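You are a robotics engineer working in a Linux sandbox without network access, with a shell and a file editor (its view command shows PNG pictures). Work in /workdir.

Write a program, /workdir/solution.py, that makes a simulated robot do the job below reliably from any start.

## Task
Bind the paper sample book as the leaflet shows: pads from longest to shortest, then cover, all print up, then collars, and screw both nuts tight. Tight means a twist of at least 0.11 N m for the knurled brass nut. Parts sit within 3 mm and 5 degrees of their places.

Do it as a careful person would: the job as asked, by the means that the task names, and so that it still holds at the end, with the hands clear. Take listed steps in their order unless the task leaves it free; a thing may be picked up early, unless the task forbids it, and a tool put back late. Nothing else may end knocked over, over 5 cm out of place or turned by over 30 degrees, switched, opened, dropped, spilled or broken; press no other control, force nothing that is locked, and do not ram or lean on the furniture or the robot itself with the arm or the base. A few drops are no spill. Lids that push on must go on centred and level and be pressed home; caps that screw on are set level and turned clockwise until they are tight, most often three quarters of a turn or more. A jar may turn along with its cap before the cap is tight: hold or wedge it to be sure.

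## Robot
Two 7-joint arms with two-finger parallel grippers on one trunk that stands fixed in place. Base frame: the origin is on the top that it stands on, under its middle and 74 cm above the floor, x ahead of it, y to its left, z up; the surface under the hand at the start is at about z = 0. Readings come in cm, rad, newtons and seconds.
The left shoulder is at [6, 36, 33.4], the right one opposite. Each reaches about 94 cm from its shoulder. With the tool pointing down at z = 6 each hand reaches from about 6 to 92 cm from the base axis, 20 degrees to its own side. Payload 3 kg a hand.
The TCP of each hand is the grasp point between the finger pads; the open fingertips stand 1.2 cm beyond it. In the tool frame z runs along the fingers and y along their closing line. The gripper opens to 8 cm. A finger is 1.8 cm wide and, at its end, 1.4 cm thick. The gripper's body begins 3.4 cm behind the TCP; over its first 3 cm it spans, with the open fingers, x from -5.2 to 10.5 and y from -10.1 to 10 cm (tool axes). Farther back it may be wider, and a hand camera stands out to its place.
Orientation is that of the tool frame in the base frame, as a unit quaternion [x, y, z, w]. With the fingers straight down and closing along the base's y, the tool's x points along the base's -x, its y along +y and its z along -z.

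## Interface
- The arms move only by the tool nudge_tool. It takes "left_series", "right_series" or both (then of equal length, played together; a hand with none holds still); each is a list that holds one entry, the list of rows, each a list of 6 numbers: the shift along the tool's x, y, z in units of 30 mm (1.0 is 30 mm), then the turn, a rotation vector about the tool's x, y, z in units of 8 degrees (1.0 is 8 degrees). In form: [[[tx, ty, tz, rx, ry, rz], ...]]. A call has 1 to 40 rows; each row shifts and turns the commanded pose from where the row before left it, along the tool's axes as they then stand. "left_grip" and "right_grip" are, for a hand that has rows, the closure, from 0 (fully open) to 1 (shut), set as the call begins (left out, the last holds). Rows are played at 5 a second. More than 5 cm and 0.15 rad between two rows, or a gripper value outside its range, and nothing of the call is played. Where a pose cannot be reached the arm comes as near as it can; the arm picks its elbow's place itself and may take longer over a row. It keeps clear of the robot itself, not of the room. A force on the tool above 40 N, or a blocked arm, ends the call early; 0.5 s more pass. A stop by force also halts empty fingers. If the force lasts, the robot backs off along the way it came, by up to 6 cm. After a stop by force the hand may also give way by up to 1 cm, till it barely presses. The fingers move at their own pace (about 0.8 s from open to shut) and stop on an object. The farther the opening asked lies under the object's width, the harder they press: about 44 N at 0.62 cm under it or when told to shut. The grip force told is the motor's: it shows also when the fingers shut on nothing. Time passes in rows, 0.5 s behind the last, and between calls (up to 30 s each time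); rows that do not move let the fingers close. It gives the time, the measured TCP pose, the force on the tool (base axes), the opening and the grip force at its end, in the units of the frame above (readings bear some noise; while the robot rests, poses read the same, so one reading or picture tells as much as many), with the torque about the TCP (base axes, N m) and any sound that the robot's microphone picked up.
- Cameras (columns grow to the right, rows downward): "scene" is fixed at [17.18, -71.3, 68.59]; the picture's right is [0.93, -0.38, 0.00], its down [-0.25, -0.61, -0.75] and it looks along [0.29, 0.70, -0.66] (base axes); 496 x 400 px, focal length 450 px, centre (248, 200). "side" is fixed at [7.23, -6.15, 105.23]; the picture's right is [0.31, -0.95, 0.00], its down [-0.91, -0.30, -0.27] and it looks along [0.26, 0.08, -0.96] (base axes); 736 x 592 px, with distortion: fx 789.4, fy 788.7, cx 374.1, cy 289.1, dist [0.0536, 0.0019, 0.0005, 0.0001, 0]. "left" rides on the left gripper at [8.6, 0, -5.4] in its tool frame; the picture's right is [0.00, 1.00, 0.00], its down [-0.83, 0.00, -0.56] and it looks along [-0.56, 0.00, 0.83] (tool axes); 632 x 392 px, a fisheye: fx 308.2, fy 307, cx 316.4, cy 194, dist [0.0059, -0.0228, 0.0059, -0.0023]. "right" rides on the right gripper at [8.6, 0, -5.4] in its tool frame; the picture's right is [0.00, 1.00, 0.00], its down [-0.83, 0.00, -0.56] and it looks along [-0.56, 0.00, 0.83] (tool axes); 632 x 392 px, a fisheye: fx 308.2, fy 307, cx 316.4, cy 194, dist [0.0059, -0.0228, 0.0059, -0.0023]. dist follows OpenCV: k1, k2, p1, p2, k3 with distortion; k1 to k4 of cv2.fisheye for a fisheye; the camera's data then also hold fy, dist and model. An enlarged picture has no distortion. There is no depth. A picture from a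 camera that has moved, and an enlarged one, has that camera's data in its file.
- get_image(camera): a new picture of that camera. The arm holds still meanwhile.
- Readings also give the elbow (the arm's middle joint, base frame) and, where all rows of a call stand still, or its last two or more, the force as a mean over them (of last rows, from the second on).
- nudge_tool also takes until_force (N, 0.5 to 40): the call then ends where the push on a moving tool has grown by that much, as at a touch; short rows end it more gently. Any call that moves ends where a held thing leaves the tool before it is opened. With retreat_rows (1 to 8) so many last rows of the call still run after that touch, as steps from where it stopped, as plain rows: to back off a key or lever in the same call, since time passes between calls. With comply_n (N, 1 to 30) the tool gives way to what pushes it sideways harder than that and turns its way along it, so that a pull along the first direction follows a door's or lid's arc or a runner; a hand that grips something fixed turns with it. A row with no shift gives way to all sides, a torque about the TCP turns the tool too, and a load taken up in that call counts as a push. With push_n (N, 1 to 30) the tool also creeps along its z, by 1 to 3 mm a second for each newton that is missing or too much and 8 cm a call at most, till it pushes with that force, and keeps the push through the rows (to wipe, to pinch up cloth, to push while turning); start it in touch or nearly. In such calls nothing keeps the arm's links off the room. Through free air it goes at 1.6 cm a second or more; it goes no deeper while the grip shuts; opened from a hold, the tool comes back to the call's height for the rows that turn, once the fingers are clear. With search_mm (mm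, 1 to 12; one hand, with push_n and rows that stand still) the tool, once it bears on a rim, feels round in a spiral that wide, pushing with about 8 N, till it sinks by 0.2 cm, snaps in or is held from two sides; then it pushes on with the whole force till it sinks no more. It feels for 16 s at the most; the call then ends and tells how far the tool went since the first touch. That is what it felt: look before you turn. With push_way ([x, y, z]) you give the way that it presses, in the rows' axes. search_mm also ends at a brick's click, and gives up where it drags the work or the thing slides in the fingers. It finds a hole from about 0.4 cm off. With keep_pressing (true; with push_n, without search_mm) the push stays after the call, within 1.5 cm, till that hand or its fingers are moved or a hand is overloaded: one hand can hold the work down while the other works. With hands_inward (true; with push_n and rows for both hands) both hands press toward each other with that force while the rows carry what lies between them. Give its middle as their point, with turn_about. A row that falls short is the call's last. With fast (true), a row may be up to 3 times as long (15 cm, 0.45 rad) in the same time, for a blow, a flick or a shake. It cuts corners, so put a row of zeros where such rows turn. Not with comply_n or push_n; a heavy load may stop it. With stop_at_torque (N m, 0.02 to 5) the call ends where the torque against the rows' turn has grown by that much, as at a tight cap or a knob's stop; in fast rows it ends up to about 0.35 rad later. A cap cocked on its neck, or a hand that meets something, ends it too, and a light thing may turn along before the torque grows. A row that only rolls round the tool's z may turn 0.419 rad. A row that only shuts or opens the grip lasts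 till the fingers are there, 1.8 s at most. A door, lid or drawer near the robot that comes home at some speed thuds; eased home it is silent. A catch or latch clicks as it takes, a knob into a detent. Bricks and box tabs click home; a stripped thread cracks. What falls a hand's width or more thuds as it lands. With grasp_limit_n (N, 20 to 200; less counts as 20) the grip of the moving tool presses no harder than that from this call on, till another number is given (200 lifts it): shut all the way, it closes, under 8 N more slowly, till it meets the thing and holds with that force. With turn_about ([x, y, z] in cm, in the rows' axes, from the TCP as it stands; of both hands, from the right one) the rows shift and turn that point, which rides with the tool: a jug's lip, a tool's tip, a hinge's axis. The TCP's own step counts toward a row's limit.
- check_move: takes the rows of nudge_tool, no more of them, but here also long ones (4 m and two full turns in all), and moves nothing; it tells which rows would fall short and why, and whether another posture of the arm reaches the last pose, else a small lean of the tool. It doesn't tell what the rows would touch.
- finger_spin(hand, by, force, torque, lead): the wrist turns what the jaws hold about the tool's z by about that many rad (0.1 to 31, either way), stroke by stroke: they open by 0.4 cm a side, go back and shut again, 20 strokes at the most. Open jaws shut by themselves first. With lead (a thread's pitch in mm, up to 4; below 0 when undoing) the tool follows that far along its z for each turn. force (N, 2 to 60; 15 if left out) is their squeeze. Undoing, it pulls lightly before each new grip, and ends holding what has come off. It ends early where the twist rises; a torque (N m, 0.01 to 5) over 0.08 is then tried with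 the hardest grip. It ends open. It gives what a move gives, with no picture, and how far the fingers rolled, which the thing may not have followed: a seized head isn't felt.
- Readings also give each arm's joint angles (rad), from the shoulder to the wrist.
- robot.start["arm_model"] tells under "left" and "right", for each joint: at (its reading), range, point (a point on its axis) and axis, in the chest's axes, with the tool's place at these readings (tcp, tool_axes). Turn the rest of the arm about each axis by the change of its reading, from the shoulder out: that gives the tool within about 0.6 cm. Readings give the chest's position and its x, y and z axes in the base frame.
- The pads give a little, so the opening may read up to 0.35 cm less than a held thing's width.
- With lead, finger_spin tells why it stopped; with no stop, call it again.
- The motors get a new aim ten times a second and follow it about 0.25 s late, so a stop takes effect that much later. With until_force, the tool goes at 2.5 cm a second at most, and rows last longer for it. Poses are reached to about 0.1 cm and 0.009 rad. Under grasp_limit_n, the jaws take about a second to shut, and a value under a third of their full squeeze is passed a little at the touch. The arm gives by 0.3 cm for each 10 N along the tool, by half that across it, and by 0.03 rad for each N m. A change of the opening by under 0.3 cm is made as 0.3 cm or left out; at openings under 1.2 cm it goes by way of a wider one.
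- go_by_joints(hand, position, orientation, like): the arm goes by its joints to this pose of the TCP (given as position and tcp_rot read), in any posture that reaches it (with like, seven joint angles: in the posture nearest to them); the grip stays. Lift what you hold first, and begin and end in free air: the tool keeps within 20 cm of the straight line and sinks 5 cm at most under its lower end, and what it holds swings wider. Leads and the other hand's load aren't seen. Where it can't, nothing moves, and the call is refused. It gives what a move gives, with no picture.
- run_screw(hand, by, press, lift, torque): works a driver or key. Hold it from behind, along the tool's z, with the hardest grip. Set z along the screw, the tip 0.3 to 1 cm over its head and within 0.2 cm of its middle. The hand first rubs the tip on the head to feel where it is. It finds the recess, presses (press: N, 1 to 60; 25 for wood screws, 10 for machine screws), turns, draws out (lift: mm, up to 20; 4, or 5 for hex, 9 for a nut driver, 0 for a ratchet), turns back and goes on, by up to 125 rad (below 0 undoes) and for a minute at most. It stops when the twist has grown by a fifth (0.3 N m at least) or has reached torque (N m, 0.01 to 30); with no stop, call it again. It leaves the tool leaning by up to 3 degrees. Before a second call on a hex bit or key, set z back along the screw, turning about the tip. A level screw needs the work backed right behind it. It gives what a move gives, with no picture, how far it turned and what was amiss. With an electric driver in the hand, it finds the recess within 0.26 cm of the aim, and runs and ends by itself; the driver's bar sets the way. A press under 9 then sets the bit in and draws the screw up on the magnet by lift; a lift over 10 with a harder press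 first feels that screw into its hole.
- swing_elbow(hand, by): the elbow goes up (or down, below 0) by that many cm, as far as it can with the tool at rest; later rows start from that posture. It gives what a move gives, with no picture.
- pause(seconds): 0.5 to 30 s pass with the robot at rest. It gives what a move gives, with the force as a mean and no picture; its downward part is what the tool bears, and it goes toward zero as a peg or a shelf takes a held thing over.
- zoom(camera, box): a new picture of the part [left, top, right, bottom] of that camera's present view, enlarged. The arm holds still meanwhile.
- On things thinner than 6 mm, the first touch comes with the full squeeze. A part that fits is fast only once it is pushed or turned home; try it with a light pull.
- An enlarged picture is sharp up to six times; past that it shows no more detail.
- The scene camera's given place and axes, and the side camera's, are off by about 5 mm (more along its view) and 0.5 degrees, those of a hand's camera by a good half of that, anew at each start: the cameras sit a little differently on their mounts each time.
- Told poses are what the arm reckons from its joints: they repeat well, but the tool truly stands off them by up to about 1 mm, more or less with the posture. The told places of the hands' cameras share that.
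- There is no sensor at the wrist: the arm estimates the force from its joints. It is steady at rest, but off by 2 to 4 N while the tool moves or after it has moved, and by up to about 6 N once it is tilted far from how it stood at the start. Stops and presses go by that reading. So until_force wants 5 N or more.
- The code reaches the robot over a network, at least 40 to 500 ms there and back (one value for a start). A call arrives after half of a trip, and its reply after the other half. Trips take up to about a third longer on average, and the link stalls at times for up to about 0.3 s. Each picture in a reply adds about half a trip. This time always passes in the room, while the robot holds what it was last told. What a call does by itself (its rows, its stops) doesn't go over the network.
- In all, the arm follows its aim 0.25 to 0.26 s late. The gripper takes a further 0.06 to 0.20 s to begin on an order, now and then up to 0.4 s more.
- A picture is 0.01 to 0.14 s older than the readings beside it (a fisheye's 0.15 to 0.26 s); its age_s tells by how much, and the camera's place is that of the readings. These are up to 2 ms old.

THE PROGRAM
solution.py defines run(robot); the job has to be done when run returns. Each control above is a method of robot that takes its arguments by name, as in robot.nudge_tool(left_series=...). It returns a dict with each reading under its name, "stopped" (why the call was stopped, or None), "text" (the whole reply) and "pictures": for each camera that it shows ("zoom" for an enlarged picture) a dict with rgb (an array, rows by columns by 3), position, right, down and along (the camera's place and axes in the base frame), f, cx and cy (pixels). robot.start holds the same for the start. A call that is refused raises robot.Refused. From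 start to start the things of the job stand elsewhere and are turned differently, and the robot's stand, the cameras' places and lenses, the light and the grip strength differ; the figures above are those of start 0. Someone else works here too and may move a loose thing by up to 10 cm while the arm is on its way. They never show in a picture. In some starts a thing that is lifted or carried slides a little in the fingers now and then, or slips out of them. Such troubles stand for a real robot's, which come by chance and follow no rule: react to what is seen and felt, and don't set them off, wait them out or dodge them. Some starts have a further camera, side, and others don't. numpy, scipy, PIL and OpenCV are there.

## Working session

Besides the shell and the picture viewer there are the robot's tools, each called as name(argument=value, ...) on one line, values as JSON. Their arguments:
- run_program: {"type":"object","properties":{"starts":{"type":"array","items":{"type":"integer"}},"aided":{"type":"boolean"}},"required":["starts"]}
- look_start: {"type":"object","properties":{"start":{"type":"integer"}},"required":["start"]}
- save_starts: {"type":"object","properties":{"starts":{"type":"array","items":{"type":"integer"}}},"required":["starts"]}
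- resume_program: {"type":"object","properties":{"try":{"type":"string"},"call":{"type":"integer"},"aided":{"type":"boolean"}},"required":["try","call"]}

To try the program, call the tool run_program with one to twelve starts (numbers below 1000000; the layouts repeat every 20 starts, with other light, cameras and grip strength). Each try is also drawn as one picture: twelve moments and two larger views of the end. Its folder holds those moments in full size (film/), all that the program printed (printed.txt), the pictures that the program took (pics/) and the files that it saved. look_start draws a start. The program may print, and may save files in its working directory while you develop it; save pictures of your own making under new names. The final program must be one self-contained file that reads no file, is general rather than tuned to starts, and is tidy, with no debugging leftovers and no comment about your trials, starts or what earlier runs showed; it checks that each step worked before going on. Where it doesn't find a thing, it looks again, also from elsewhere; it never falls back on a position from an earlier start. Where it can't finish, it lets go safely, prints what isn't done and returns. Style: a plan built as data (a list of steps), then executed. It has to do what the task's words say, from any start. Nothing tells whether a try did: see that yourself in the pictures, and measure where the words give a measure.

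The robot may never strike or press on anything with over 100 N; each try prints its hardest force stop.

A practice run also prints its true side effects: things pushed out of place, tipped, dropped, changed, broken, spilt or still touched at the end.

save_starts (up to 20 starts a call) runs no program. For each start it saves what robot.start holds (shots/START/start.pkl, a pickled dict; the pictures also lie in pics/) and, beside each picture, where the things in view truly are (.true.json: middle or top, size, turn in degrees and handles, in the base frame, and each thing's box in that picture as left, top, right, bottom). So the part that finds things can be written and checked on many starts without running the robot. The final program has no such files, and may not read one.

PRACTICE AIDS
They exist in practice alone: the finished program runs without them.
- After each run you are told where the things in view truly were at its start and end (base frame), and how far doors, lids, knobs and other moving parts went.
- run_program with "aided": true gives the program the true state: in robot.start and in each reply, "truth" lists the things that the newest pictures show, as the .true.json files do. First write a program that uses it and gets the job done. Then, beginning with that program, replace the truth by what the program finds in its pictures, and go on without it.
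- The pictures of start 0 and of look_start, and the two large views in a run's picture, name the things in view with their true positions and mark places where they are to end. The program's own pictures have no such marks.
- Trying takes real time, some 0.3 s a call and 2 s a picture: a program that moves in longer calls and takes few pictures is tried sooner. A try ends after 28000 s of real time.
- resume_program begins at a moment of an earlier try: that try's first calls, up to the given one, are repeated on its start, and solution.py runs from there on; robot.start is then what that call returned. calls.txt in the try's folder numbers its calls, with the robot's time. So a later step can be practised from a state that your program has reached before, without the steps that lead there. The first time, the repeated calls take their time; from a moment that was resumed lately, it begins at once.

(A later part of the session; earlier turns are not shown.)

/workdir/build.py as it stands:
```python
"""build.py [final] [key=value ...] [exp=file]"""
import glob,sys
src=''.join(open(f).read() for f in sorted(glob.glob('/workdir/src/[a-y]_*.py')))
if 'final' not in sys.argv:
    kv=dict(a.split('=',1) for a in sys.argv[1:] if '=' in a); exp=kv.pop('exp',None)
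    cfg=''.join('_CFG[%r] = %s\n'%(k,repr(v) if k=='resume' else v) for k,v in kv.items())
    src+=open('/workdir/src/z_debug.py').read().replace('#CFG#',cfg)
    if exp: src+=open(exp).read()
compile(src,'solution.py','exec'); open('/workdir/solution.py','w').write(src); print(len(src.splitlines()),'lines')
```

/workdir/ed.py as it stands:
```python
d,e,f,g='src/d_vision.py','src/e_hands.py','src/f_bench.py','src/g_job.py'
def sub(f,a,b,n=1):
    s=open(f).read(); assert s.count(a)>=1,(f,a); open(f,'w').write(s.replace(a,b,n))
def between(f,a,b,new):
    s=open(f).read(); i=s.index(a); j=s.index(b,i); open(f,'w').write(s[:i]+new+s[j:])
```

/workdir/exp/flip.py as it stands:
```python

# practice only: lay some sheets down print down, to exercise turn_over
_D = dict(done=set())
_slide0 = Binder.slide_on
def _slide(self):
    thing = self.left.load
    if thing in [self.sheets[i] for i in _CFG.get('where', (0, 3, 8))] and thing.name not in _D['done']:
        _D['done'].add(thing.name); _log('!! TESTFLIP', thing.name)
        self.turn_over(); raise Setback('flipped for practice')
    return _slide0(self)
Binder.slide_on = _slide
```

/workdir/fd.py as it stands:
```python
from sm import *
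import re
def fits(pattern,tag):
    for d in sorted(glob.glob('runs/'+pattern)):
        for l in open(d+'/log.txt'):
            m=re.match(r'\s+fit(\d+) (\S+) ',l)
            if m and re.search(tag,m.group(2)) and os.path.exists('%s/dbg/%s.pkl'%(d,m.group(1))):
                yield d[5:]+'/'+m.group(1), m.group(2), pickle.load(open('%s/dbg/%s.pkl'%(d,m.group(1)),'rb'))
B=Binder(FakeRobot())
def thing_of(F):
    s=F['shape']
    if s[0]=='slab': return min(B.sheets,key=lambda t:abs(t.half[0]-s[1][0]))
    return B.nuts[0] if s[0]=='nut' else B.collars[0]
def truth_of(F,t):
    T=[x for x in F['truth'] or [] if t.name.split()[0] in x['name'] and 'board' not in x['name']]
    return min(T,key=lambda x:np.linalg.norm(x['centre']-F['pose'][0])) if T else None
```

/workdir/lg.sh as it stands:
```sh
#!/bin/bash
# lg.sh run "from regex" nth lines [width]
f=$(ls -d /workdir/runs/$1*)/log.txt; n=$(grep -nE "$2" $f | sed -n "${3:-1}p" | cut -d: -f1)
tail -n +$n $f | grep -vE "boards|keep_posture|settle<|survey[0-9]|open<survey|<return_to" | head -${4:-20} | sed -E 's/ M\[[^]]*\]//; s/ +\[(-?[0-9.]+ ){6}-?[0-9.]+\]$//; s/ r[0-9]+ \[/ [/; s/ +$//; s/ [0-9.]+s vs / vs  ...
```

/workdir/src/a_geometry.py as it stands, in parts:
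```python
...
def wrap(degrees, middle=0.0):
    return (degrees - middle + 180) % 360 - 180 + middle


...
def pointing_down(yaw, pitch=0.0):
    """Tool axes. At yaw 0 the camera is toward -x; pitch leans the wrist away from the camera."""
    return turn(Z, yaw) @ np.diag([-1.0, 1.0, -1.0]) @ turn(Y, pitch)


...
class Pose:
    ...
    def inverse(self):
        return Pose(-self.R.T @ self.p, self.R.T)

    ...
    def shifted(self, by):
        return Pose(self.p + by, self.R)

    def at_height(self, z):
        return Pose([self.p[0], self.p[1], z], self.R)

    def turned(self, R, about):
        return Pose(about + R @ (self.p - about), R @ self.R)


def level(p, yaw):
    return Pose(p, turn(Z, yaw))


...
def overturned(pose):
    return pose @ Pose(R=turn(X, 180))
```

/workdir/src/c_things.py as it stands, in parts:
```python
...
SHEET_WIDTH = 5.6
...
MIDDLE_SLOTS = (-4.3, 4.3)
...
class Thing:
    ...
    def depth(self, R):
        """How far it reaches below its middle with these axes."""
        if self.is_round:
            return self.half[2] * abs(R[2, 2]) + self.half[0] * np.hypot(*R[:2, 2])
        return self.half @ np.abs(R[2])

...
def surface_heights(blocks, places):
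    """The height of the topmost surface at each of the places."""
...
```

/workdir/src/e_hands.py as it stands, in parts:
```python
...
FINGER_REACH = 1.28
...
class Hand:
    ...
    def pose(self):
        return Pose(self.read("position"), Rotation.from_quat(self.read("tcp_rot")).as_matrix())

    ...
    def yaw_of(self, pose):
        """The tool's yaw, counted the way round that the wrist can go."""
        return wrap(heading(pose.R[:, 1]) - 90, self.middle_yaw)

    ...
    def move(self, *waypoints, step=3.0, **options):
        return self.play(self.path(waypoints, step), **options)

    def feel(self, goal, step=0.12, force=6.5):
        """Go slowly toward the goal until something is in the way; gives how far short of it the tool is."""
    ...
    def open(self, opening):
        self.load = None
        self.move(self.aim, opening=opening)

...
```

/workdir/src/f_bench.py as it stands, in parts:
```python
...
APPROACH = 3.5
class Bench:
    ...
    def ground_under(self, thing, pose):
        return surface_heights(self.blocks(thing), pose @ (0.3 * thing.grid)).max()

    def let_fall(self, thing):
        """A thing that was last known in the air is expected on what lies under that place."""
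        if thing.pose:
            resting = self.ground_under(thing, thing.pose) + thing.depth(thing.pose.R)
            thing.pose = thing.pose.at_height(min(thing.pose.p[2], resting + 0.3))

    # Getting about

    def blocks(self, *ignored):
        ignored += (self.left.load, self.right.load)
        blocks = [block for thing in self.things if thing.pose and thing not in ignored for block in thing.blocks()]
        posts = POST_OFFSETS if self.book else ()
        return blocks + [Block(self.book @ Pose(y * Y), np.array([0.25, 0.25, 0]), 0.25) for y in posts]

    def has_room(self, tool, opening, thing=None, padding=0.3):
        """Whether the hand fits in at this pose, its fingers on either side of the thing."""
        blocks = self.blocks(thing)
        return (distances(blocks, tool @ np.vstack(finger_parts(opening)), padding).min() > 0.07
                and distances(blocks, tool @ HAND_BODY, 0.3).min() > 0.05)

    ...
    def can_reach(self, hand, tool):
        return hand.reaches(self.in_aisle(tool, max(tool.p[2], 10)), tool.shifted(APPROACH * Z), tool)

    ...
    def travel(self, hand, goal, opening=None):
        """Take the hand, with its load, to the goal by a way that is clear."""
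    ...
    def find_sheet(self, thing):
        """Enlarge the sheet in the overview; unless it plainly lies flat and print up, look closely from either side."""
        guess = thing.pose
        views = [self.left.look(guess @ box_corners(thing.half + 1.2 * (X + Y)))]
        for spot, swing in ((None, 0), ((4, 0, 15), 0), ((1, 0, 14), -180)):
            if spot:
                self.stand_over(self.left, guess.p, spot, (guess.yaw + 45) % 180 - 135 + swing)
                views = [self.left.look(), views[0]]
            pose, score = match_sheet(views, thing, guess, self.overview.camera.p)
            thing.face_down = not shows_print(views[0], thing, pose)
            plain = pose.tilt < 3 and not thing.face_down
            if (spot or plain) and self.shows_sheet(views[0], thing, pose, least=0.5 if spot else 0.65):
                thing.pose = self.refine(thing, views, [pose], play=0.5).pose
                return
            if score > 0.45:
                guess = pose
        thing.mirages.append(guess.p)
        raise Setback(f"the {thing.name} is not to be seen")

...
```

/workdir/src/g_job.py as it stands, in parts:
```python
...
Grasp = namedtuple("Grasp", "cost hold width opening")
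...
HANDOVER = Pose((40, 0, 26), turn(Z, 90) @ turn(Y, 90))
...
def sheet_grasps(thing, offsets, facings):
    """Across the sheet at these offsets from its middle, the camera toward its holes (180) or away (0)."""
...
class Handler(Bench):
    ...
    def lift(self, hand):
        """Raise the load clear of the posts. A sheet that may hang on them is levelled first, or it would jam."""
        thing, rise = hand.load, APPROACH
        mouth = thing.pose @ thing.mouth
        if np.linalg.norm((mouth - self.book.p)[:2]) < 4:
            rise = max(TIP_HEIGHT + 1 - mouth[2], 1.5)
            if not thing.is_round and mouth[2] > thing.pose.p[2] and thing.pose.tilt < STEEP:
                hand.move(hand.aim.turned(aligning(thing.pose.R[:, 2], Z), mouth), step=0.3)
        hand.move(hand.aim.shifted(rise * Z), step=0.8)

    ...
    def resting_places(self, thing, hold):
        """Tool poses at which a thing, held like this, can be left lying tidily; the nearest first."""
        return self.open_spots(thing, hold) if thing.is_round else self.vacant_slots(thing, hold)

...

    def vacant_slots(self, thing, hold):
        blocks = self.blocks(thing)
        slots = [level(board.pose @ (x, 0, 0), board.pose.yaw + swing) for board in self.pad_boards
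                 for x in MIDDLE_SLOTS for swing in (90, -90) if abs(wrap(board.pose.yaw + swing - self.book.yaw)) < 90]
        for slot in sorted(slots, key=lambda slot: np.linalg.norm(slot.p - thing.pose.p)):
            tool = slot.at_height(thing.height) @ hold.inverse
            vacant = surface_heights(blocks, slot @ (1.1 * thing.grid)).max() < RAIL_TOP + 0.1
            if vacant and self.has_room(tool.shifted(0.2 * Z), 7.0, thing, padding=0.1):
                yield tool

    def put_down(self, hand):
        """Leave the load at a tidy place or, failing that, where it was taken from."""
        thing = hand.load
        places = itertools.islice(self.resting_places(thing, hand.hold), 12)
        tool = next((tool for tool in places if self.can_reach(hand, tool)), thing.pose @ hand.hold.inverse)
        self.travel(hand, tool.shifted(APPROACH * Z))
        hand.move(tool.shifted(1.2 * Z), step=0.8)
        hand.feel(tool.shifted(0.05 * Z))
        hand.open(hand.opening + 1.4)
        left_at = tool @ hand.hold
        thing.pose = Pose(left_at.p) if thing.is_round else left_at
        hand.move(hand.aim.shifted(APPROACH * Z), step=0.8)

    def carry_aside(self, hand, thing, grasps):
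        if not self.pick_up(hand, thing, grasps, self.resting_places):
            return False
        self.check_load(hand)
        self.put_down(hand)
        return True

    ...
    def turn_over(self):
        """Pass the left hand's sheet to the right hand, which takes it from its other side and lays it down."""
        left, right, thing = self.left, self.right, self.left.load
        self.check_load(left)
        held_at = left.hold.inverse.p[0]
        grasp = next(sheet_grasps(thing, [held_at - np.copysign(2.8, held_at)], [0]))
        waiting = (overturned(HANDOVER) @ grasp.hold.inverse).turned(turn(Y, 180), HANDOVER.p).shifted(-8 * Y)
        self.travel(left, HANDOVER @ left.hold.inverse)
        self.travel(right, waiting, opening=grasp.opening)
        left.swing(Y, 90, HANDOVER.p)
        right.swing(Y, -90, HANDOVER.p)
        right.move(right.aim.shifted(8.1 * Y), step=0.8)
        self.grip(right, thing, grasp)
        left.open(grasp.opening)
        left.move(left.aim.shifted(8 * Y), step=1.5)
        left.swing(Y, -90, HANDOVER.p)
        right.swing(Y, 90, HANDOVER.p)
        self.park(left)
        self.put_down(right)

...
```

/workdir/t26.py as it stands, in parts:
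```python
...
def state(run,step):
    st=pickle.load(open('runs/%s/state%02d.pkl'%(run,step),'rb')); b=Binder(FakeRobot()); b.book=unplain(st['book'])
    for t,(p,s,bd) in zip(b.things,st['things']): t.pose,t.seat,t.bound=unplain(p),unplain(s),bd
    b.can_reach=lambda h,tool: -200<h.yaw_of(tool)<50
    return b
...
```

View /workdir/runs/042_start91/film.png

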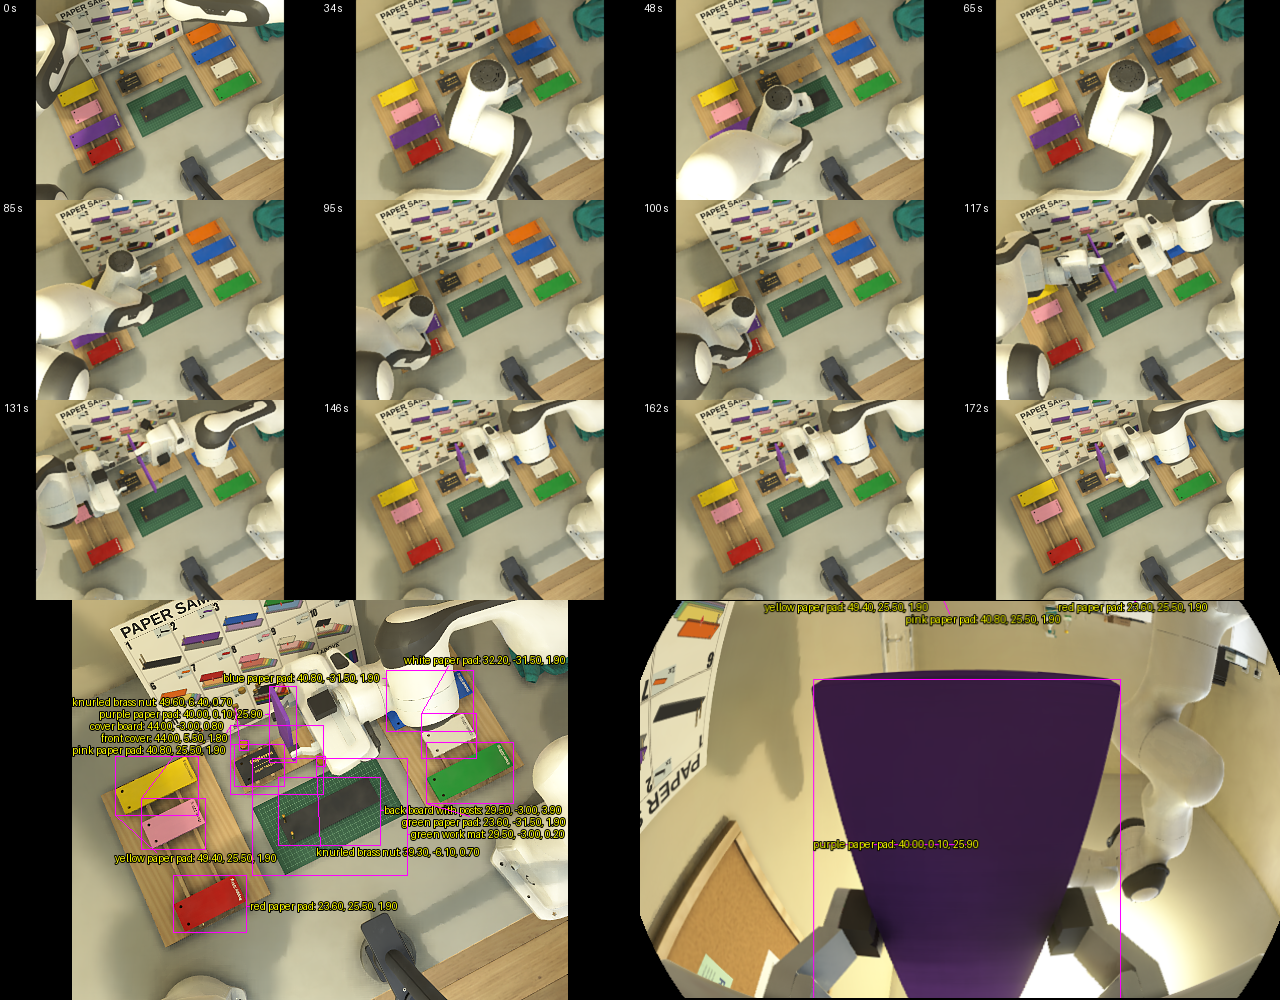

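```bash
cd /workdir && grep -A6 "^  #83 " runs/042_start91/log.txt | cut -c1-220; python3 - <<'EOF'
from t26 import *
b=state('042_start91',1); t=b.sheets[0]; gr=next(sheet_grasps(t,[-2.4],[0])); b.right.load=t
print(gr.hold.inverse.p, [(np.round(p.p,1),b.right.yaw_of(p)) for p in b.vacant_slots(t,gr.hold)])
EOF
```

```text
  #83 r swing<turn_over<add_sheet t134.6 r138 [40.02 -0.36 23.55] y90 p-90 o5.53/30 F[-1 2 3] M[-0.29 0.00 -0.10]    
  #85 l travel<return_to<park t138.9 r142 [44.98 48.03 45.27] y-0 p0 o7.01/0 F[2 -0 -0] M[-0.07 0.03 0.05]    [-0.57 -0.49 0.22 2.24 0.10 1.39 -0.40]
  #86 l keep_posture<return_to<park t141.0 r143 [45.05 48.01 45.00] y-0 p-0 o7.01/0 F[1 1 -0] M[-0.31 0.12 0.08]    [0.18 -0.53 -0.38 2.25 -0.20 1.39 -0.12]
  chk-no reaches<travel<put_down short: row 2 (row 2: joint 1, 6 at its end (1 is at the shoulder); short by 15.5 cm and 
  chk-no reaches<travel<put_down short: row 3, 4 (row 3: joint 1, 6 at its end (1 is at the shoulder); short by 15.4 cm a
  chk-no reaches<travel<put_down short: row 3, 4 (row 3: joint 1, 6 at its end (1 is at the shoulder); short by 14.8 cm a
  chk-no reaches<travel<put_down short: row 3, 4 (row 3: joint 1, 6 at its end (1 is at the shoulder); short by 14.2 cm a
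[-2.4   0.    0.44] []
```

```bash
cd /workdir && python3 - <<'EOF'
from ed import *
between(g,'    def vacant_slots(','    def carry_aside(','''    def vacant_slots(self, thing, hold):
        """On the rails of the pad boards or, failing that, on the stack behind the posts."""
        blocks = self.blocks(thing)
        slots = [level(board.pose @ (x, 0, 0), wrap(board.pose.yaw + 90 - self.book.yaw + 90) % 180 - 90 + self.book.yaw)
                 for board in self.pad_boards for x in MIDDLE_SLOTS]
        slots = [slot.at_height(thing.height) for slot in sorted(slots, key=lambda slot: distance(slot, thing.pose))]
        for slot in (*slots, self.book @ thing.seat.shifted(-2.2 * X)):
            vacant = surface_heights(blocks, slot @ (1.05 * thing.grid)).max() < slot.p[2]
            if vacant and self.has_room((slot @ hold.inverse).shifted(0.2 * Z), 7.0, thing, padding=0.1):
                yield slot @ hold.inverse

    def put_down(self, hand):
        """Leave the load at a tidy place or, failing that, on whatever is under it."""
        thing = hand.load
        places = itertools.islice(self.resting_places(thing, hand.hold), 12)
        tool = next((tool for tool in places if self.can_reach(hand, tool)), None)
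        if tool:
            self.travel(hand, tool.shifted(APPROACH * Z))
            hand.move(tool.shifted(1.2 * Z), step=0.8)
        hand.feel(tool.shifted(0.05 * Z) if tool else hand.aim.at_height(FINGER_REACH))
        left_at = hand.pose @ hand.hold
        thing.pose = Pose(left_at.p) if thing.is_round else left_at
        hand.open(hand.opening + 1.4)
        hand.move(hand.aim.shifted(APPROACH * Z), step=0.8)

''')
sub(g,'''        slots = [level(board.pose @ (x, 0, 0), wrap(board.pose.yaw + 90 - self.book.yaw + 90) % 180 - 90 + self.book.yaw)
                 for board in self.pad_boards for x in MIDDLE_SLOTS]
        slots = [slot.at_height(thing.height) for slot in sorted(slots, key=lambda slot: distance(slot, thing.pose))]
''','''        slots = [level(board.pose @ (x, 0, 0), board.pose.yaw + swing).at_height(thing.height)
                 for board in self.pad_boards for x in MIDDLE_SLOTS for swing in (90, -90)
                 if abs(wrap(board.pose.yaw + swing - self.book.yaw)) < 90]
        slots.sort(key=lambda slot: np.linalg.norm(slot.p - thing.pose.p))
''')
sub(g,'''        grasp = next(sheet_grasps(thing, [held_at - np.copysign(2.8, held_at)], [0]))
''','''        beside = Pose((held_at - np.copysign(2.8, held_at), 0, FINGER_REACH - thing.half[2] - 0.15), pointing_down(0))
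        grasp = Grasp(0, beside.inverse, SHEET_WIDTH, 7.0)
''')
sub(g,"waiting = (overturned(HANDOVER) @ grasp.hold.inverse).turned(","waiting = (overturned(HANDOVER) @ beside).turned(")
EOF
python3 build.py exp=exp/flip.py stop=10 limit=1500 'where=(0,3,8)'
```

```text
2067 lines
```

run_program(starts=[91], aided=true)

```text
start 91: the program ran to its end; ended at 1481 s after 952 calls; force stops 0; side effects: none; picture: runs/043_start91/film.png
truly, at the start (base frame, cm): back board with posts middle [29.5, -3.0, 3.9], turned -90.0 degrees; purple paper pad middle [32.2, 25.5, 1.9], turned -90.0 degrees; blue paper pad middle [40.8, -31.5, 1.9], turned -90.0 degrees; green paper pad middle [23.6, -31.5, 1.9], turned -90.0 degrees; yellow paper pad middle [49.4, 25.5, 1.9], turned -90.0 degrees; orange paper pad middle [49.4, -31.5, 1.9], turned -90.0 degrees; red paper pad middle [23.6, 25.5, 1.9], turned -90.0 degrees; pink paper pad middle [40.8, 25.5, 1.9], turned -90.0 degrees; white paper pad middle [32.2, -31.5, 1.9], turned -90.0 degrees; front cover middle [44.0, 5.5, 1.8], turned -90.0 degrees; steel collar middle [49.9, -16.9, 0.4], turned 30.0 degrees; steel collar middle [45.4, -8.5, 1.2], turned -55.0 degrees; knurled brass nut middle [49.6, 6.4, 0.7], turned -151.0 degrees; knurled brass nut middle [39.3, -6.1, 0.7], turned -85.0 degrees; sample book leaflet middle [62.6, -3.0, 13.3], turned -90.0 degrees; left pad board middle [36.5, 25.5, 0.8], turned -90.0 degrees
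truly, at the end (base frame, cm): back board with posts middle [29.4, -3.0, 3.9], turned -91.0 degrees; purple paper pad middle [29.5, -2.8, 1.0], turned -91.0 degrees; blue paper pad middle [29.5, -2.2, 1.6], turned -91.0 degrees; green paper pad middle [32.4, 24.7, 1.9], turned -92.0 degrees; yellow paper pad middle [29.5, -0.7, 2.8], turned -91.0 degrees; orange paper pad middle [29.5, 0.0, 3.4], turned -91.0 degrees; red paper pad middle [29.5, 0.7, 4.0], turned -91.0 degrees; pink paper pad middle [29.5, 1.4, 4.6], turned -91.0 degrees; white paper pad middle [30.3, -1.7, 2.2], turned -94.0 degrees; front cover middle [44.0, 5.5, 1.8], turned -90.0 degrees; steel collar middle [49.9, -16.9, 0.4], turned 30.0 degrees; steel collar middle [45.4, -8.5, 1.2], turned -55.0 degrees; knurled brass nut middle [49.6, 6.4, 0.7], turned -151.0 degrees; knurled brass nut middle [39.3, -6.1, 0.7], turned -85.0 degrees; green work mat middle [29.5, -3.0, 0.2], turned -90.0 degrees; cover board middle [44.0, -3.0, 0.8], turned -90.0 degrees
solution.py:1936: RuntimeWarning: invalid value encountered in arcsin
  _log('  #%d %s %s t%.1f r%.0f %s y%.0f p%.0f o%.2f/%.0f F%s M%s' % (_S['calls'], h[0], _who(), r['clock'], time.time() - _S.setdefault('t1', time.time()), _f(r[h + '_position']), wrap(heading(R[:, 1]) - 90), np.degrees(np.arcsin(R[2, 0])),
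put on the purple pad: flipped for practice
put on the purple pad: the purple pad slipped out of the fingers
put on the green pad: the green pad did not settle in its place
put on the yellow pad: flipped for practice
put on the yellow pad: the yellow pad is not to be seen
put on the yellow pad: the yellow pad is not to be seen
put on the yellow pad: the yellow pad is not to be seen
put on the yellow pad: the yellow pad is not to be seen
put on the yellow pad: the yellow pad sits askew in the fingers
put on the white pad: the white pad is not to be seen
put on the white pad: the white pad is not to be seen
put on the white pad: the white pad is not to be seen
put on the white pad: the white pad is not to be seen
put on the white pad: the white pad is not to be seen
put on the white pad: the white pad is not to be seen
```

```bash
cd /workdir && ./lg.sh 043_start91 "STEP 1 " 1 700 200 | grep -E "STEP|TEST|SETBACK|sheet<|holes|grasp|refined|turn_over|put_down|let_go|ways|fit.*check_load<sight" | grep -v chk-no | cut -c1-150 | head -120
```

```text
== STEP 1 put on the purple pad calls 52 clock 68 real 79
fit012 sheet<find_sheet<add_sheet<action s0.91 [32.29 25.55 1.85] y89.8 T0.3 vs purple [0.09 0.05 -0.05] y-90 T0
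holes 0.91 print True alone 0.91
fit013 refine<find_sheet<add_sheet s0.91 [32.29 25.55 1.85] y89.8 T0.3 vs purple [0.09 0.05 -0.05] y-90 T0
refined purple pad 0.90 [32.28 25.54 1.90] y89.9 T0.0
grasp 0.4s left purple pad ('cost 0.15', '[0.39 0.00 0.67]', 'pitch 20', '[0.34 0.00 -0.94]', 7.0)
refined purple pad 0.83 [32.10 25.50 1.90] y90.0 T0.0
!! TESTFLIP purple pad
fit015 check_load<turn_over<add_sheet s0.90 [32.10 25.48 5.35] y89.7 T0.1 vs purple [-0.10 -0.02 -0.05] y-90 T0
#72 l travel<turn_over<add_sheet t97.1 [40.03 0.70 25.68] y-90 p-69 o5.53/30 F[3 -0 -1]
#74 r travel<turn_over<add_sheet t101.9 [40.02 -8.84 23.58] y90 pnan o6.99/0 F[-2 2 3]
#75 l swing<turn_over<add_sheet t105.5 [39.55 0.74 26.05] y-100 p-0 o5.53/30 F[4 -1 0]
#76 r swing<turn_over<add_sheet t109.1 [42.41 -8.81 26.02] y-45 p0 o6.99/0 F[-0 3 1]
#77 r turn_over<add_sheet<action t111.9 [42.38 -0.73 26.01] y-45 p0 o6.99/0 F[-2 2 0]
#78 r close<grip<turn_over t113.3 [42.38 -0.74 26.03] y-45 p0 o5.53/30 F[-2 2 1]
#79 l open<turn_over<add_sheet t114.3 [39.55 0.74 26.03] y-74 p-0 o7.01/0 F[4 -1 1]
#80 l turn_over<add_sheet<action t116.2 [39.57 8.73 26.06] y-82 p-0 o7.01/0 F[3 0 0]
#81 l swing<turn_over<add_sheet t119.9 [40.04 8.76 25.61] y-90 p-69 o7.01/0 F[3 -2 0]
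#82 r swing<turn_over<add_sheet t123.5 [39.98 -0.71 23.62] y90 p-90 o5.53/29 F[-1 3 2]
#88 r travel<put_down<turn_over t138.2 [29.39 -7.32 5.25] y90 p-0 o5.53/29 F[-0 0 1]
#89 r put_down<turn_over<add_sheet t139.4 [29.33 -7.35 2.98] y89 p-0 o5.53/30 F[-0 1 -1]
#90 r feel<put_down<turn_over t142.2 [29.43 -7.34 1.95] y90 p-0 o5.53/30 F[0 -0 0] STOP stopped in row 10 (right hand): the force on the tool changed 
#91 r feel<put_down<turn_over t143.0 [29.31 -7.32 1.93] y90 p-0 o5.53/30 F[2 0 3]
#92 r open<put_down<turn_over t144.0 [29.29 -7.31 1.86] y90 p0 o6.93/0 F[1 -0 0]
#93 r put_down<turn_over<add_sheet t145.6 [29.23 -7.33 5.31] y90 p0 o6.93/0 F[-0 1 -0]
!! SETBACK flipped for practice
fit018 sheet<find_sheet<add_sheet<action s0.86 [29.35 -4.98 0.95] y89.0 T0.6 vs purple [0.05 0.02 -0.05] y-91 T180
holes 0.91 print False alone 0.86
fit019 sheet<find_sheet<add_sheet<action s0.61 [29.20 -5.00 1.08] y89.1 T4.1 vs purple [-0.10 0.00 0.08] y-91 T180
holes 0.65 print False alone 0.80
fit020 refine<find_sheet<add_sheet s0.61 [29.20 -5.00 1.08] y89.1 T4.1 vs purple [-0.10 0.00 0.08] y-91 T180
refined purple pad 0.61 [29.20 -5.00 1.08] y89.1 T4.1
grasp 1.0s left purple pad None
grasp 2.9s left purple pad ('cost 2.63', '[3.46 0.00 1.36]', 'pitch 9', '[0.17 0.00 -0.98]', 7.0)
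refined purple pad 0.85 [29.23 -4.90 1.00] y89.1 T0.0
#125 l travel<put_down<carry_aside t185.8 [32.38 28.90 6.93] y90 p10 o5.47/30 F[1 1 0]
#126 l put_down<carry_aside<rearrange t187.0 [32.36 28.90 4.61] y90 p10 o5.47/30 F[2 0 0]
#127 l feel<put_down<carry_aside t189.6 [32.30 28.90 3.46] y90 p10 o5.47/30 F[1 0 -1]
#128 l open<put_down<carry_aside t190.6 [32.30 28.90 3.46] y90 p10 o6.88/0 F[1 0 -1]
#129 l put_down<carry_aside<rearrange t192.2 [32.30 28.89 6.96] y90 p10 o6.88/0 F[0 0 -1]
fit025 sheet<find_sheet<add_sheet<action s0.92 [32.57 25.45 1.85] y89.9 T0.3 vs purple [0.17 0.05 -0.05] y-90 T180
holes 0.92 print False alone 0.92
fit026 match_sheet<match_sheet<find_sheet s0.64 [32.30 25.27 2.12] y89.7 T3.6 vs purple [-0.10 -0.13 0.22] y-90 T180
fit027 sheet<find_sheet<add_sheet<action s0.64 [32.30 25.27 2.12] y89.7 T3.6 vs purple [-0.10 -0.13 0.22] y-90 T180
holes 0.69 print False alone 0.75
fit028 refine<find_sheet<add_sheet s0.63 [32.30 25.27 2.13] y89.7 T3.8 vs purple [-0.10 -0.13 0.23] y-90 T180
refined purple pad 0.58 [32.39 25.22 1.90] y90.0 T0.0
grasp 2.3s left purple pad ('cost 0.42', '[-1.01 0.00 0.67]', 'pitch 20', '[0.34 0.00 -0.94]', 7.0)
refined purple pad 0.79 [32.29 25.39 1.90] y90.2 T0.0
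fit030 check_load<turn_over<add_sheet s0.97 [32.29 25.38 5.32] y89.9 T0.2 vs purple [-0.11 -0.02 -0.08] y-90 T180
#155 l travel<turn_over<add_sheet t227.8 [39.97 0.67 26.98] y-90 p-69 o5.53/30 F[3 0 -1]
#157 r travel<turn_over<add_sheet t232.8 [40.00 -8.83 27.83] y90 p-90 o6.93/0 F[-2 3 1]
#158 l swing<turn_over<add_sheet t236.4 [40.99 0.72 25.98] y-22 p-0 o5.53/29 F[4 0 0]
#159 r swing<turn_over<add_sheet t240.1 [38.20 -8.82 26.05] y-63 p0 o6.93/0 F[-1 2 2]
#160 r turn_over<add_sheet<action t242.8 [38.12 -0.69 25.99] y27 p-0 o6.93/0 F[-1 3 1]
#161 r close<grip<turn_over t244.2 [38.12 -0.69 26.01] y0 p-0 o5.53/30 F[-1 3 1]
#162 l open<turn_over<add_sheet t245.2 [40.97 0.72 25.96] y16 p0 o7.01/0 F[5 -1 0]
#163 l turn_over<add_sheet<action t247.1 [41.01 8.74 25.98] y16 p0 o7.01/0 F[4 -1 -1]
#164 l swing<turn_over<add_sheet t250.7 [39.99 8.69 26.95] y-90 p-70 o7.01/0 F[3 0 0]
#165 r swing<turn_over<add_sheet t254.3 [40.01 -0.72 27.81] y90 p-90 o5.53/29 F[-1 1 2]
#171 r travel<put_down<turn_over t270.3 [29.40 -3.19 5.34] y89 p-0 o5.53/29 F[0 -0 -1]
#172 r put_down<turn_over<add_sheet t271.5 [29.35 -3.11 2.98] y89 p-0 o5.53/29 F[-1 -2 -2]
#173 r feel<put_down<turn_over t274.1 [29.35 -3.11 1.93] y89 p-0 o5.53/30 F[-1 -1 -0]
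#174 r open<put_down<turn_over t275.1 [29.35 -3.11 1.92] y89 p-0 o6.93/0 F[-1 -1 -1]
#175 r put_down<turn_over<add_sheet t276.7 [29.34 -3.15 5.38] y89 p-0 o6.93/0 F[-1 1 -2]
fit033 sheet<find_sheet<add_sheet<action s0.90 [29.41 -4.99 0.93] y89.5 T0.7 vs purple [0.11 0.11 -0.07] y-90 T0
holes 0.91 print True alone 0.90
fit034 refine<find_sheet<add_sheet s0.90 [29.41 -4.99 0.93] y89.5 T0.7 vs purple [0.11 0.11 -0.07] y-90 T0
refined purple pad 0.88 [29.39 -4.99 1.00] y89.6 T0.0
grasp 0.8s left purple pad ('cost 1.76', '[0.54 0.00 1.36]', 'pitch 10', '[0.17 0.00 -0.98]', 7.0)
refined purple pad 0.86 [29.22 -5.03 1.00] y89.4 T0.0
!! SETBACK the purple pad slipped out of the fingers
fit038 sheet<find_sheet<add_sheet<action s0.72 [36.28 -2.65 1.20] y89.5 T14.2 vs purple [0.08 0.05 0.00] y-90 T13
holes 0.89 print True alone 0.72
fit039 sheet<find_sheet<add_sheet<action s0.73 [36.25 -2.66 1.25] y89.6 T13.8 vs purple [0.05 0.04 0.05] y-90 T13
holes 0.77 print True alone 0.78
fit040 refine<find_sheet<add_sheet s0.73 [36.25 -2.66 1.25] y89.6 T13.8 vs purple [0.05 0.04 0.05] y-90 T13
refined purple pad 0.73 [36.25 -2.66 1.25] y89.6 T13.8
grasp 0.6s left purple pad None
grasp 4.5s left purple pad None
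grasp 4.5s right purple pad None
ways_out 3.1s ['[2.0 -0.0]', '[-0.1 -8.0]', '[0.0 6.0]', '[-0.0 -6.0]', '[-1.0 0.0]']
fit043 sheet<find_sheet<add_sheet<action s0.86 [35.80 -3.69 0.55] y86.0 T0.1 vs purple [-0.00 0.11 -0.05] y-94 T0
holes 0.94 print True alone 0.86
fit044 refine<find_sheet<add_sheet s0.86 [35.80 -3.69 0.55] y86.0 T0.1 vs purple [-0.00 0.11 -0.05] y-94 T0
refined purple pad 0.86 [35.79 -3.70 0.60] y86.0 T0.0
grasp 0.7s left purple pad None
grasp 4.8s left purple pad None
grasp 4.7s right purple pad None
ways_out 3.4s ['[-0.4 -6.0]', '[0.6 8.0]', '[-0.3 -4.5]', '[-0.2 -3.0]', '[-0.1 -2.0]']
fit047 sheet<find_sheet<add_sheet<action s0.85 [35.39 -9.78 0.48] y85.9 T0.3 vs purple [0.09 0.02 -0.12] y-94 T0
holes 0.93 print True alone 0.85
fit048 refine<find_sheet<add_sheet s0.85 [35.39 -9.78 0.48] y85.9 T0.3 vs purple [0.09 0.02 -0.12] y-94 T0
refined purple pad 0.85 [35.37 -9.78 0.60] y86.0 T0.0
grasp 0.7s left purple pad None
grasp 4.6s left purple pad ('cost 3.61', '[-4.56 0.00 1.36]', 'pitch 10', '[0.17 0.00 -0.98]', 6.3)
refined purple pad 0.93 [35.29 -9.87 0.60] y86.2 T0.0
#265 l travel<put_down<carry_aside t435.0 [32.37 20.91 6.68] y-91 p10 o5.49/30 F[1 0 -1]
#266 l put_down<carry_aside<rearrange t436.3 [32.36 20.90 4.43] y-91 p10 o5.49/30 F[0 -0 -0]
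#267 l feel<put_down<carry_aside t439.4 [32.44 20.85 3.25] y-91 p10 o5.49/30 F[0 -0 -0] STOP stopped in row 10 (left hand): the force on the tool chan
#268 l feel<put_down<carry_aside t440.4 [32.29 20.92 3.33] y-91 p10 o5.49/30 F[1 -0 -1]
#269 l open<put_down<carry_aside t441.4 [32.29 20.91 3.33] y-91 p10 o6.90/0 F[1 -0 -0]
#270 l put_down<carry_aside<rearrange t443.0 [32.27 21.03 6.88] y-91 p10 o6.90/0 F[1 1 0]
fit053 sheet<find_sheet<add_sheet<action s0.91 [32.51 25.67 1.80] y89.7 T0.3 vs purple [0.11 0.07 -0.10] y-90 T0
holes 0.91 print True alone 0.91
fit054 refine<find_sheet<add_sheet s0.91 [32.51 25.67 1.79] y89.7 T0.3 vs purple [0.11 0.07 -0.11] y-90 T0
refined purple pad 0.91 [32.48 25.63 1.90] y89.6 T0.0
grasp 0.4s left purple pad ('cost 0.38', '[1.09 0.00 0.67]', 'pitch 20', '[0.34 0.00 -0.94]', 7.0)
refined purple pad 0.82 [32.30 25.58 1.90] y89.7 T0.0
fit056 check_load<sight_posts<enter s0.91 [36.06 -2.77 8.77] y89.6 T0.5 vs purple [-0.14 0.03 -0.13] y-90 T0
#301 l open<let_go_and_check<slide_on t489.7 [29.50 -1.63 2.42] y-90 p20 o7.22/0 F[-1 -1 -0]
#302 l let_go_and_check<slide_on<add_sheet t491.5 [29.43 -1.61 5.91] y-90 p20 o7.22/0 F[0 -0 -0]
fit060 refine<let_go_and_check<slide_on s0.69 [29.46 -2.71 1.01] y89.6 T1.4 vs purple [-0.14 0.09 0.01] y-90 T0
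refined purple pad 0.66 [29.47 -2.73 0.96] y89.6 T0.0
== STEP 2 put on the blue pad calls 303 clock 492 real 442
fit063 sheet<find_sheet<add_sheet<action s0.92 [40.96 -31.70 1.69] y89.7 T0.4 vs blue p [0.16 -0.20 -0.21] y-90 T0
holes 0.95 print True alone 0.92
fit064 refine<find_sheet<add_sheet s0.92 [40.96 -31.69 1.70] y89.7 T0.4 vs blue p [0.16 -0.19 -0.20] y-90 T0
refined blue pad 0.91 [40.86 -31.57 1.90] y89.9 T0.0
grasp 0.6s left blue pad ('cost 0.24', '[0.54 0.00 0.58]', 'pitch 10', '[0.17 0.00 -0.98]', 7.0)
```

```bash
cd /workdir && ./lg.sh 043_start91 "STEP 3 " 1 130 200 | grep -E "STEP|TEST|SETBACK|sheet<|holes|grasp|refined|put_down|let_go|ways|fit.*(check_load|last_look)|hold" | grep -v chk-no | cut -c1-150 | head -44; grep -E "survey0(7|8)[0-9]" runs/043_start91/log.txt | cut -c1-150
```

```text
== STEP 3 put on the green pad calls 340 clock 542 real 488
fit073 sheet<find_sheet<add_sheet<action s0.80 [23.51 -31.48 1.71] y89.8 T0.8 vs green [-0.09 0.02 -0.19] y-90 T0
holes 0.99 print True alone 0.80
fit074 refine<find_sheet<add_sheet s0.80 [23.51 -31.48 1.71] y89.8 T0.8 vs green [-0.09 0.02 -0.19] y-90 T0
refined green pad 0.77 [23.52 -31.51 1.90] y89.7 T0.0
grasp 9.5s left green pad None
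grasp 8.5s left green pad ('cost 0.90', '[1.64 0.00 0.72]', 'pitch 40', '[0.64 0.00 -0.77]', 7.0)
fit075 refine<last_look<pick_up s0.95 [23.49 -31.49 1.78] y89.8 T0.5 vs green [-0.11 0.01 -0.12] y-90 T0
refined green pad 0.94 [23.49 -31.46 1.90] y89.8 T0.0
fit076 check_load<carry_aside<rearrange s0.99 [23.53 -31.50 5.25] y89.9 T0.3 vs green [-0.17 -0.00 -0.15] y-90 T0
hold [0.80 0.01 1.76] mouth [-30.18 5.71 -2.47]
#412 l travel<put_down<carry_aside t575.3 [32.29 -29.69 6.32] y90 p40 o5.55/29 F[2 0 -2]
#413 l put_down<carry_aside<rearrange t576.5 [32.35 -29.69 4.05] y90 p40 o5.55/29 F[2 -1 -0]
#414 l feel<put_down<carry_aside t578.6 [32.32 -29.73 3.66] y90 p40 o5.55/30 F[1 0 1] STOP stopped in row 7 (left hand): the force on the tool changed
#415 l feel<put_down<carry_aside t580.2 [32.32 -29.73 3.65] y90 p40 o5.55/30 F[2 0 1] STOP stopped in row 5 (left hand): the force on the tool changed
#416 l open<put_down<carry_aside t581.2 [32.31 -29.71 3.62] y90 p40 o6.93/0 F[2 0 0]
#417 l put_down<carry_aside<rearrange t582.8 [32.36 -29.69 7.09] y90 p40 o6.93/0 F[2 -0 -1]
fit079 sheet<find_sheet<add_sheet<action s0.88 [32.58 -31.62 2.16] y89.9 T0.4 vs green [0.08 -0.22 -0.34] y-90 T0
holes 0.94 print True alone 0.88
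fit080 refine<find_sheet<add_sheet s0.88 [32.58 -31.62 2.16] y89.9 T0.4 vs green [0.08 -0.22 -0.34] y-90 T0
refined green pad 0.87 [32.66 -31.77 2.00] y90.0 T0.0
grasp 0.7s left green pad ('cost 1.63', '[0.54 0.00 1.36]', 'pitch 10', '[0.17 0.00 -0.98]', 7.0)
fit081 refine<last_look<pick_up s0.79 [32.35 -31.42 2.34] y90.1 T2.2 vs green [-0.15 -0.02 -0.16] y-90 T0
refined green pad 0.82 [32.35 -31.68 2.00] y90.1 T0.0
fit082 check_load<sight_posts<enter s0.91 [36.25 -1.11 8.99] y89.5 T0.5 vs green [-0.05 -0.01 -0.11] y-90 T0
hold [-0.44 -0.01 0.87] mouth [0.31 -6.81 1.27]
fit084 check_load<enter<slide_on s0.81 [29.42 -1.36 6.89] y89.2 T0.3 vs green [-0.08 0.04 -0.11] y-91 T1
hold [-0.44 -0.01 0.83] mouth [-0.01 -0.03 -0.88]
fit085 check_load<pass_shoulder<slide_on s0.72 [29.40 -1.42 6.21] y89.2 T0.4 vs green [-0.10 -0.02 -0.09] y-91 T1
hold [-0.43 -0.02 0.80] mouth [-0.07 -0.01 -1.57]
#451 l open<let_go_and_check<slide_on t633.0 [29.48 -1.06 3.61] y-91 p10 o7.24/0 F[1 -1 -0]
#452 l let_go_and_check<slide_on<add_sheet t634.9 [29.41 -1.08 6.94] y-91 p10 o7.24/0 F[0 0 -1]
fit086 refine<let_go_and_check<slide_on s0.59 [29.47 -1.35 2.69] y89.4 T0.6 vs green [-0.13 0.05 -0.11] y-90 T0
refined green pad 0.63 [29.47 -1.36 2.74] y89.4 T0.0
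!! SETBACK the green pad did not settle in its place
fit089 sheet<find_sheet<add_sheet<action s0.72 [29.65 -1.33 2.69] y89.5 T0.4 vs green [0.05 0.07 -0.11] y-90 T0
holes 0.54 print True alone 0.72
fit090 refine<find_sheet<add_sheet s0.72 [29.65 -1.33 2.69] y89.5 T0.4 vs green [0.05 0.07 -0.11] y-90 T0
refined green pad 0.71 [29.88 -1.34 2.14] y89.4 T0.0
== STEP 4 put on the yellow pad calls 462 clock 645 real 600
fit093 sheet<find_sheet<add_sheet<action s0.91 [49.57 25.59 1.75] y90.1 T0.3 vs yellow [0.17 0.09 -0.15] y-90 T0
holes 0.97 print True alone 0.91
fit094 refine<find_sheet<add_sheet s0.91 [49.57 25.59 1.75] y90.1 T0.3 vs yellow [0.17 0.09 -0.15] y-90 T0
refined yellow pad 0.91 [49.48 25.52 1.90] y89.9 T0.0
  survey072 6.9s m[29.5 -3.0]90 p[36.6 25.5]-0 p[36.3 -31.4]-0 c[43.9 -2.9]90 l[60.1 -3.0]-90 book [29.50 5.83 7.46] 89.5
  survey078 8.4s m[29.5 -3.0]90 p[36.6 25.5]-0 p[36.5 -31.4]-0 c[44.0 -2.9]90 l[60.3 -2.9]-91 book [29.50 5.83 7.46] 89.5
  survey088 9.0s m[29.5 -2.9]90 p[36.6 25.6]-0 p[36.5 -31.4]-0 c[44.0 -2.9]90 l[60.3 -2.9]-91 book [29.49 5.85 7.44] 89.3
```

```bash
cd /workdir && ./lg.sh 043_start91 "STEP 3 " 1 60 200 | grep chk-no | sed -E 's/.*short: //' | cut -c1-90 | sort | uniq -c | sort -rn | head -5; for r in 039_start85 037_start64 036_start65 036_start64 035_start44; do ls -d runs/$r 2>/dev/null && grep -E "grasp .*green" runs/$r/log.txt | head -3 | cut -c1-130; done;  ./lg.sh 043_start91 "flipped for practice" 2 60 200 | grep -E "STEP|TEST|SETBACK|sheet<|holes|grasp|refined" | cut -c1-150 | head -24
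```

```text
     24 chk-no reaches<can_reach<reachable hort: row 3, 4 (row 3: the arm would meet the robot's b
     11 chk-no reaches<can_reach<reachable hort: row 2, 3, 4 (row 2: the arm is stretched; short b
      8 chk-no reaches<can_reach<reachable hort: row 2, 3, 4 (row 2: the arm would meet the robot'
      3 chk-no reaches<can_reach<reachable hort: row 3, 4 (row 3: the arm would meet the other arm
      2 chk-no reaches<can_reach<reachable hort: row 3, 4, 5 (row 3: the arm is stretched; short b
runs/039_start85
  grasp 13.6s left green pad None
  grasp 8.9s left green pad ('cost 0.90', '[1.64 0.00 0.72]', 'pitch 40', '[0.64 0.00 -0.77]', 7.0)
  grasp 1.6s left green pad ('cost 0.96', '[0.54 0.00 1.02]', 'pitch 9', '[0.17 0.00 -0.98]', 7.0)
runs/036_start65
  grasp 9.5s left green pad None
  grasp 10.0s left green pad ('cost 0.90', '[1.64 0.00 0.91]', 'pitch 40', '[0.64 0.00 -0.77]', 7.0)
  grasp 0.5s left green pad ('cost 0.52', '[0.54 0.00 0.77]', 'pitch 10', '[0.17 0.00 -0.98]', 6.3)
runs/036_start64
  grasp 8.8s left green pad None
  grasp 9.3s left green pad ('cost 0.90', '[1.64 0.00 0.91]', 'pitch 40', '[0.64 0.00 -0.77]', 7.0)
  grasp 0.5s left green pad ('cost 0.17', '[0.54 0.00 0.77]', 'pitch 10', '[0.17 0.00 -0.98]', 7.0)
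!! SETBACK flipped for practice
fit099 sheet<find_sheet<add_sheet<action s0.81 [29.64 -2.58 3.39] y89.7 T0.3 vs yellow [0.04 0.02 -0.01] y-90 T180
holes 0.95 print False alone 0.81
fit100 sheet<find_sheet<add_sheet<action s0.76 [29.62 -2.58 3.41] y89.7 T0.5 vs yellow [0.02 0.02 0.01] y-90 T180
holes 0.56 print False alone 0.85
fit101 refine<find_sheet<add_sheet s0.76 [29.62 -2.58 3.41] y89.7 T0.5 vs yellow [0.02 0.02 0.01] y-90 T180
refined yellow pad 0.74 [29.63 -2.57 3.40] y89.5 T0.0
grasp 0.4s left yellow pad ('cost 0.44', '[0.54 0.00 0.82]', 'pitch 10', '[0.17 0.00 -0.98]', 7.0)
refined yellow pad 0.84 [29.54 -2.56 3.38] y89.6 T0.0
#537 r turn_over<add_sheet<action t772.3 [42.01 -0.80 25.94] y-180 p0 o6.92/0 F[-1 3 4]
#540 l turn_over<add_sheet<action t776.5 [39.41 8.91 25.98] y-95 p-0 o7.03/0 F[3 -2 1]
fit108 match_sheet<match_sheet<find_sheet s0.56 [29.32 -2.82 2.64] y88.7 T2.3 vs yellow [0.12 0.08 -0.16] y-91 T0
fit109 sheet<find_sheet<add_sheet<action s0.56 [29.32 -2.82 2.64] y88.7 T2.3 vs yellow [0.12 0.08 -0.16] y-91 T0
holes 0.43 print False alone 0.56
fit110 match_sheet<match_sheet<find_sheet s0.37 [29.11 -2.88 3.22] y89.4 T2.3 vs yellow [-0.09 0.02 0.42] y-91 T0
fit111 sheet<find_sheet<add_sheet<action s0.37 [29.11 -2.88 3.22] y89.4 T2.3 vs yellow [-0.09 0.02 0.42] y-91 T0
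holes 0.03 print False alone 0.39
fit112 match_sheet<match_sheet<find_sheet s0.36 [29.11 -2.78 2.86] y89.0 T2.1 vs yellow [-0.09 0.12 0.06] y-91 T0
fit113 sheet<find_sheet<add_sheet<action s0.36 [29.11 -2.78 2.86] y89.0 T2.1 vs yellow [-0.09 0.12 0.06] y-91 T0
holes 0.23 print False alone 0.39
!! SETBACK the yellow pad is not to be seen
fit118 match_sheet<match_sheet<find_sheet s0.55 [27.80 -1.50 6.55] y88.7 T2.6 vs green [-1.50 0.80 0.95] y-91 T165
fit119 sheet<find_sheet<add_sheet<action s0.55 [27.80 -1.50 6.55] y88.7 T2.6 vs green [-1.50 0.80 0.95] y-91 T165
holes 0.27 print False alone 0.54
```

```bash
cd /workdir && python3 - <<'EOF'
from ed import *
between(f,'    def let_fall(','    # Getting about','''    def let_fall(self, thing):
        """A thing that was last known in the air is expected on what lies under that place."""
        if thing.pose:
            resting = self.ground_under(thing, thing.pose) + thing.depth(thing.pose.R)
            if thing.pose.p[2] > resting + 1.5:
                thing.pose = thing.pose.at_height(resting + 0.3)

    def at_posts(self, thing, pose):
        return np.linalg.norm((pose @ thing.mouth - self.book.p)[:2]) < 4

''')
sub(f,"plain = pose.tilt < 3 and not thing.face_down","plain = pose.tilt < 3 and not thing.face_down and not self.at_posts(thing, pose)")
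sub(f,'''"""Enlarge the sheet in the overview; unless it plainly lies flat and print up, look closely from either side."""''','''"""Enlarge the sheet in the overview; unless it plainly lies ready, look closely from either side."""''')
sub(g,'''        if np.linalg.norm((mouth - self.book.p)[:2]) < 4:
''','''        if self.at_posts(thing, thing.pose):
''')
sub('src/z_debug.py',"np.arcsin(R[2, 0])","np.arcsin(np.clip(R[2, 0], -1, 1))")
EOF
python3 build.py
```

```text
2057 lines
```

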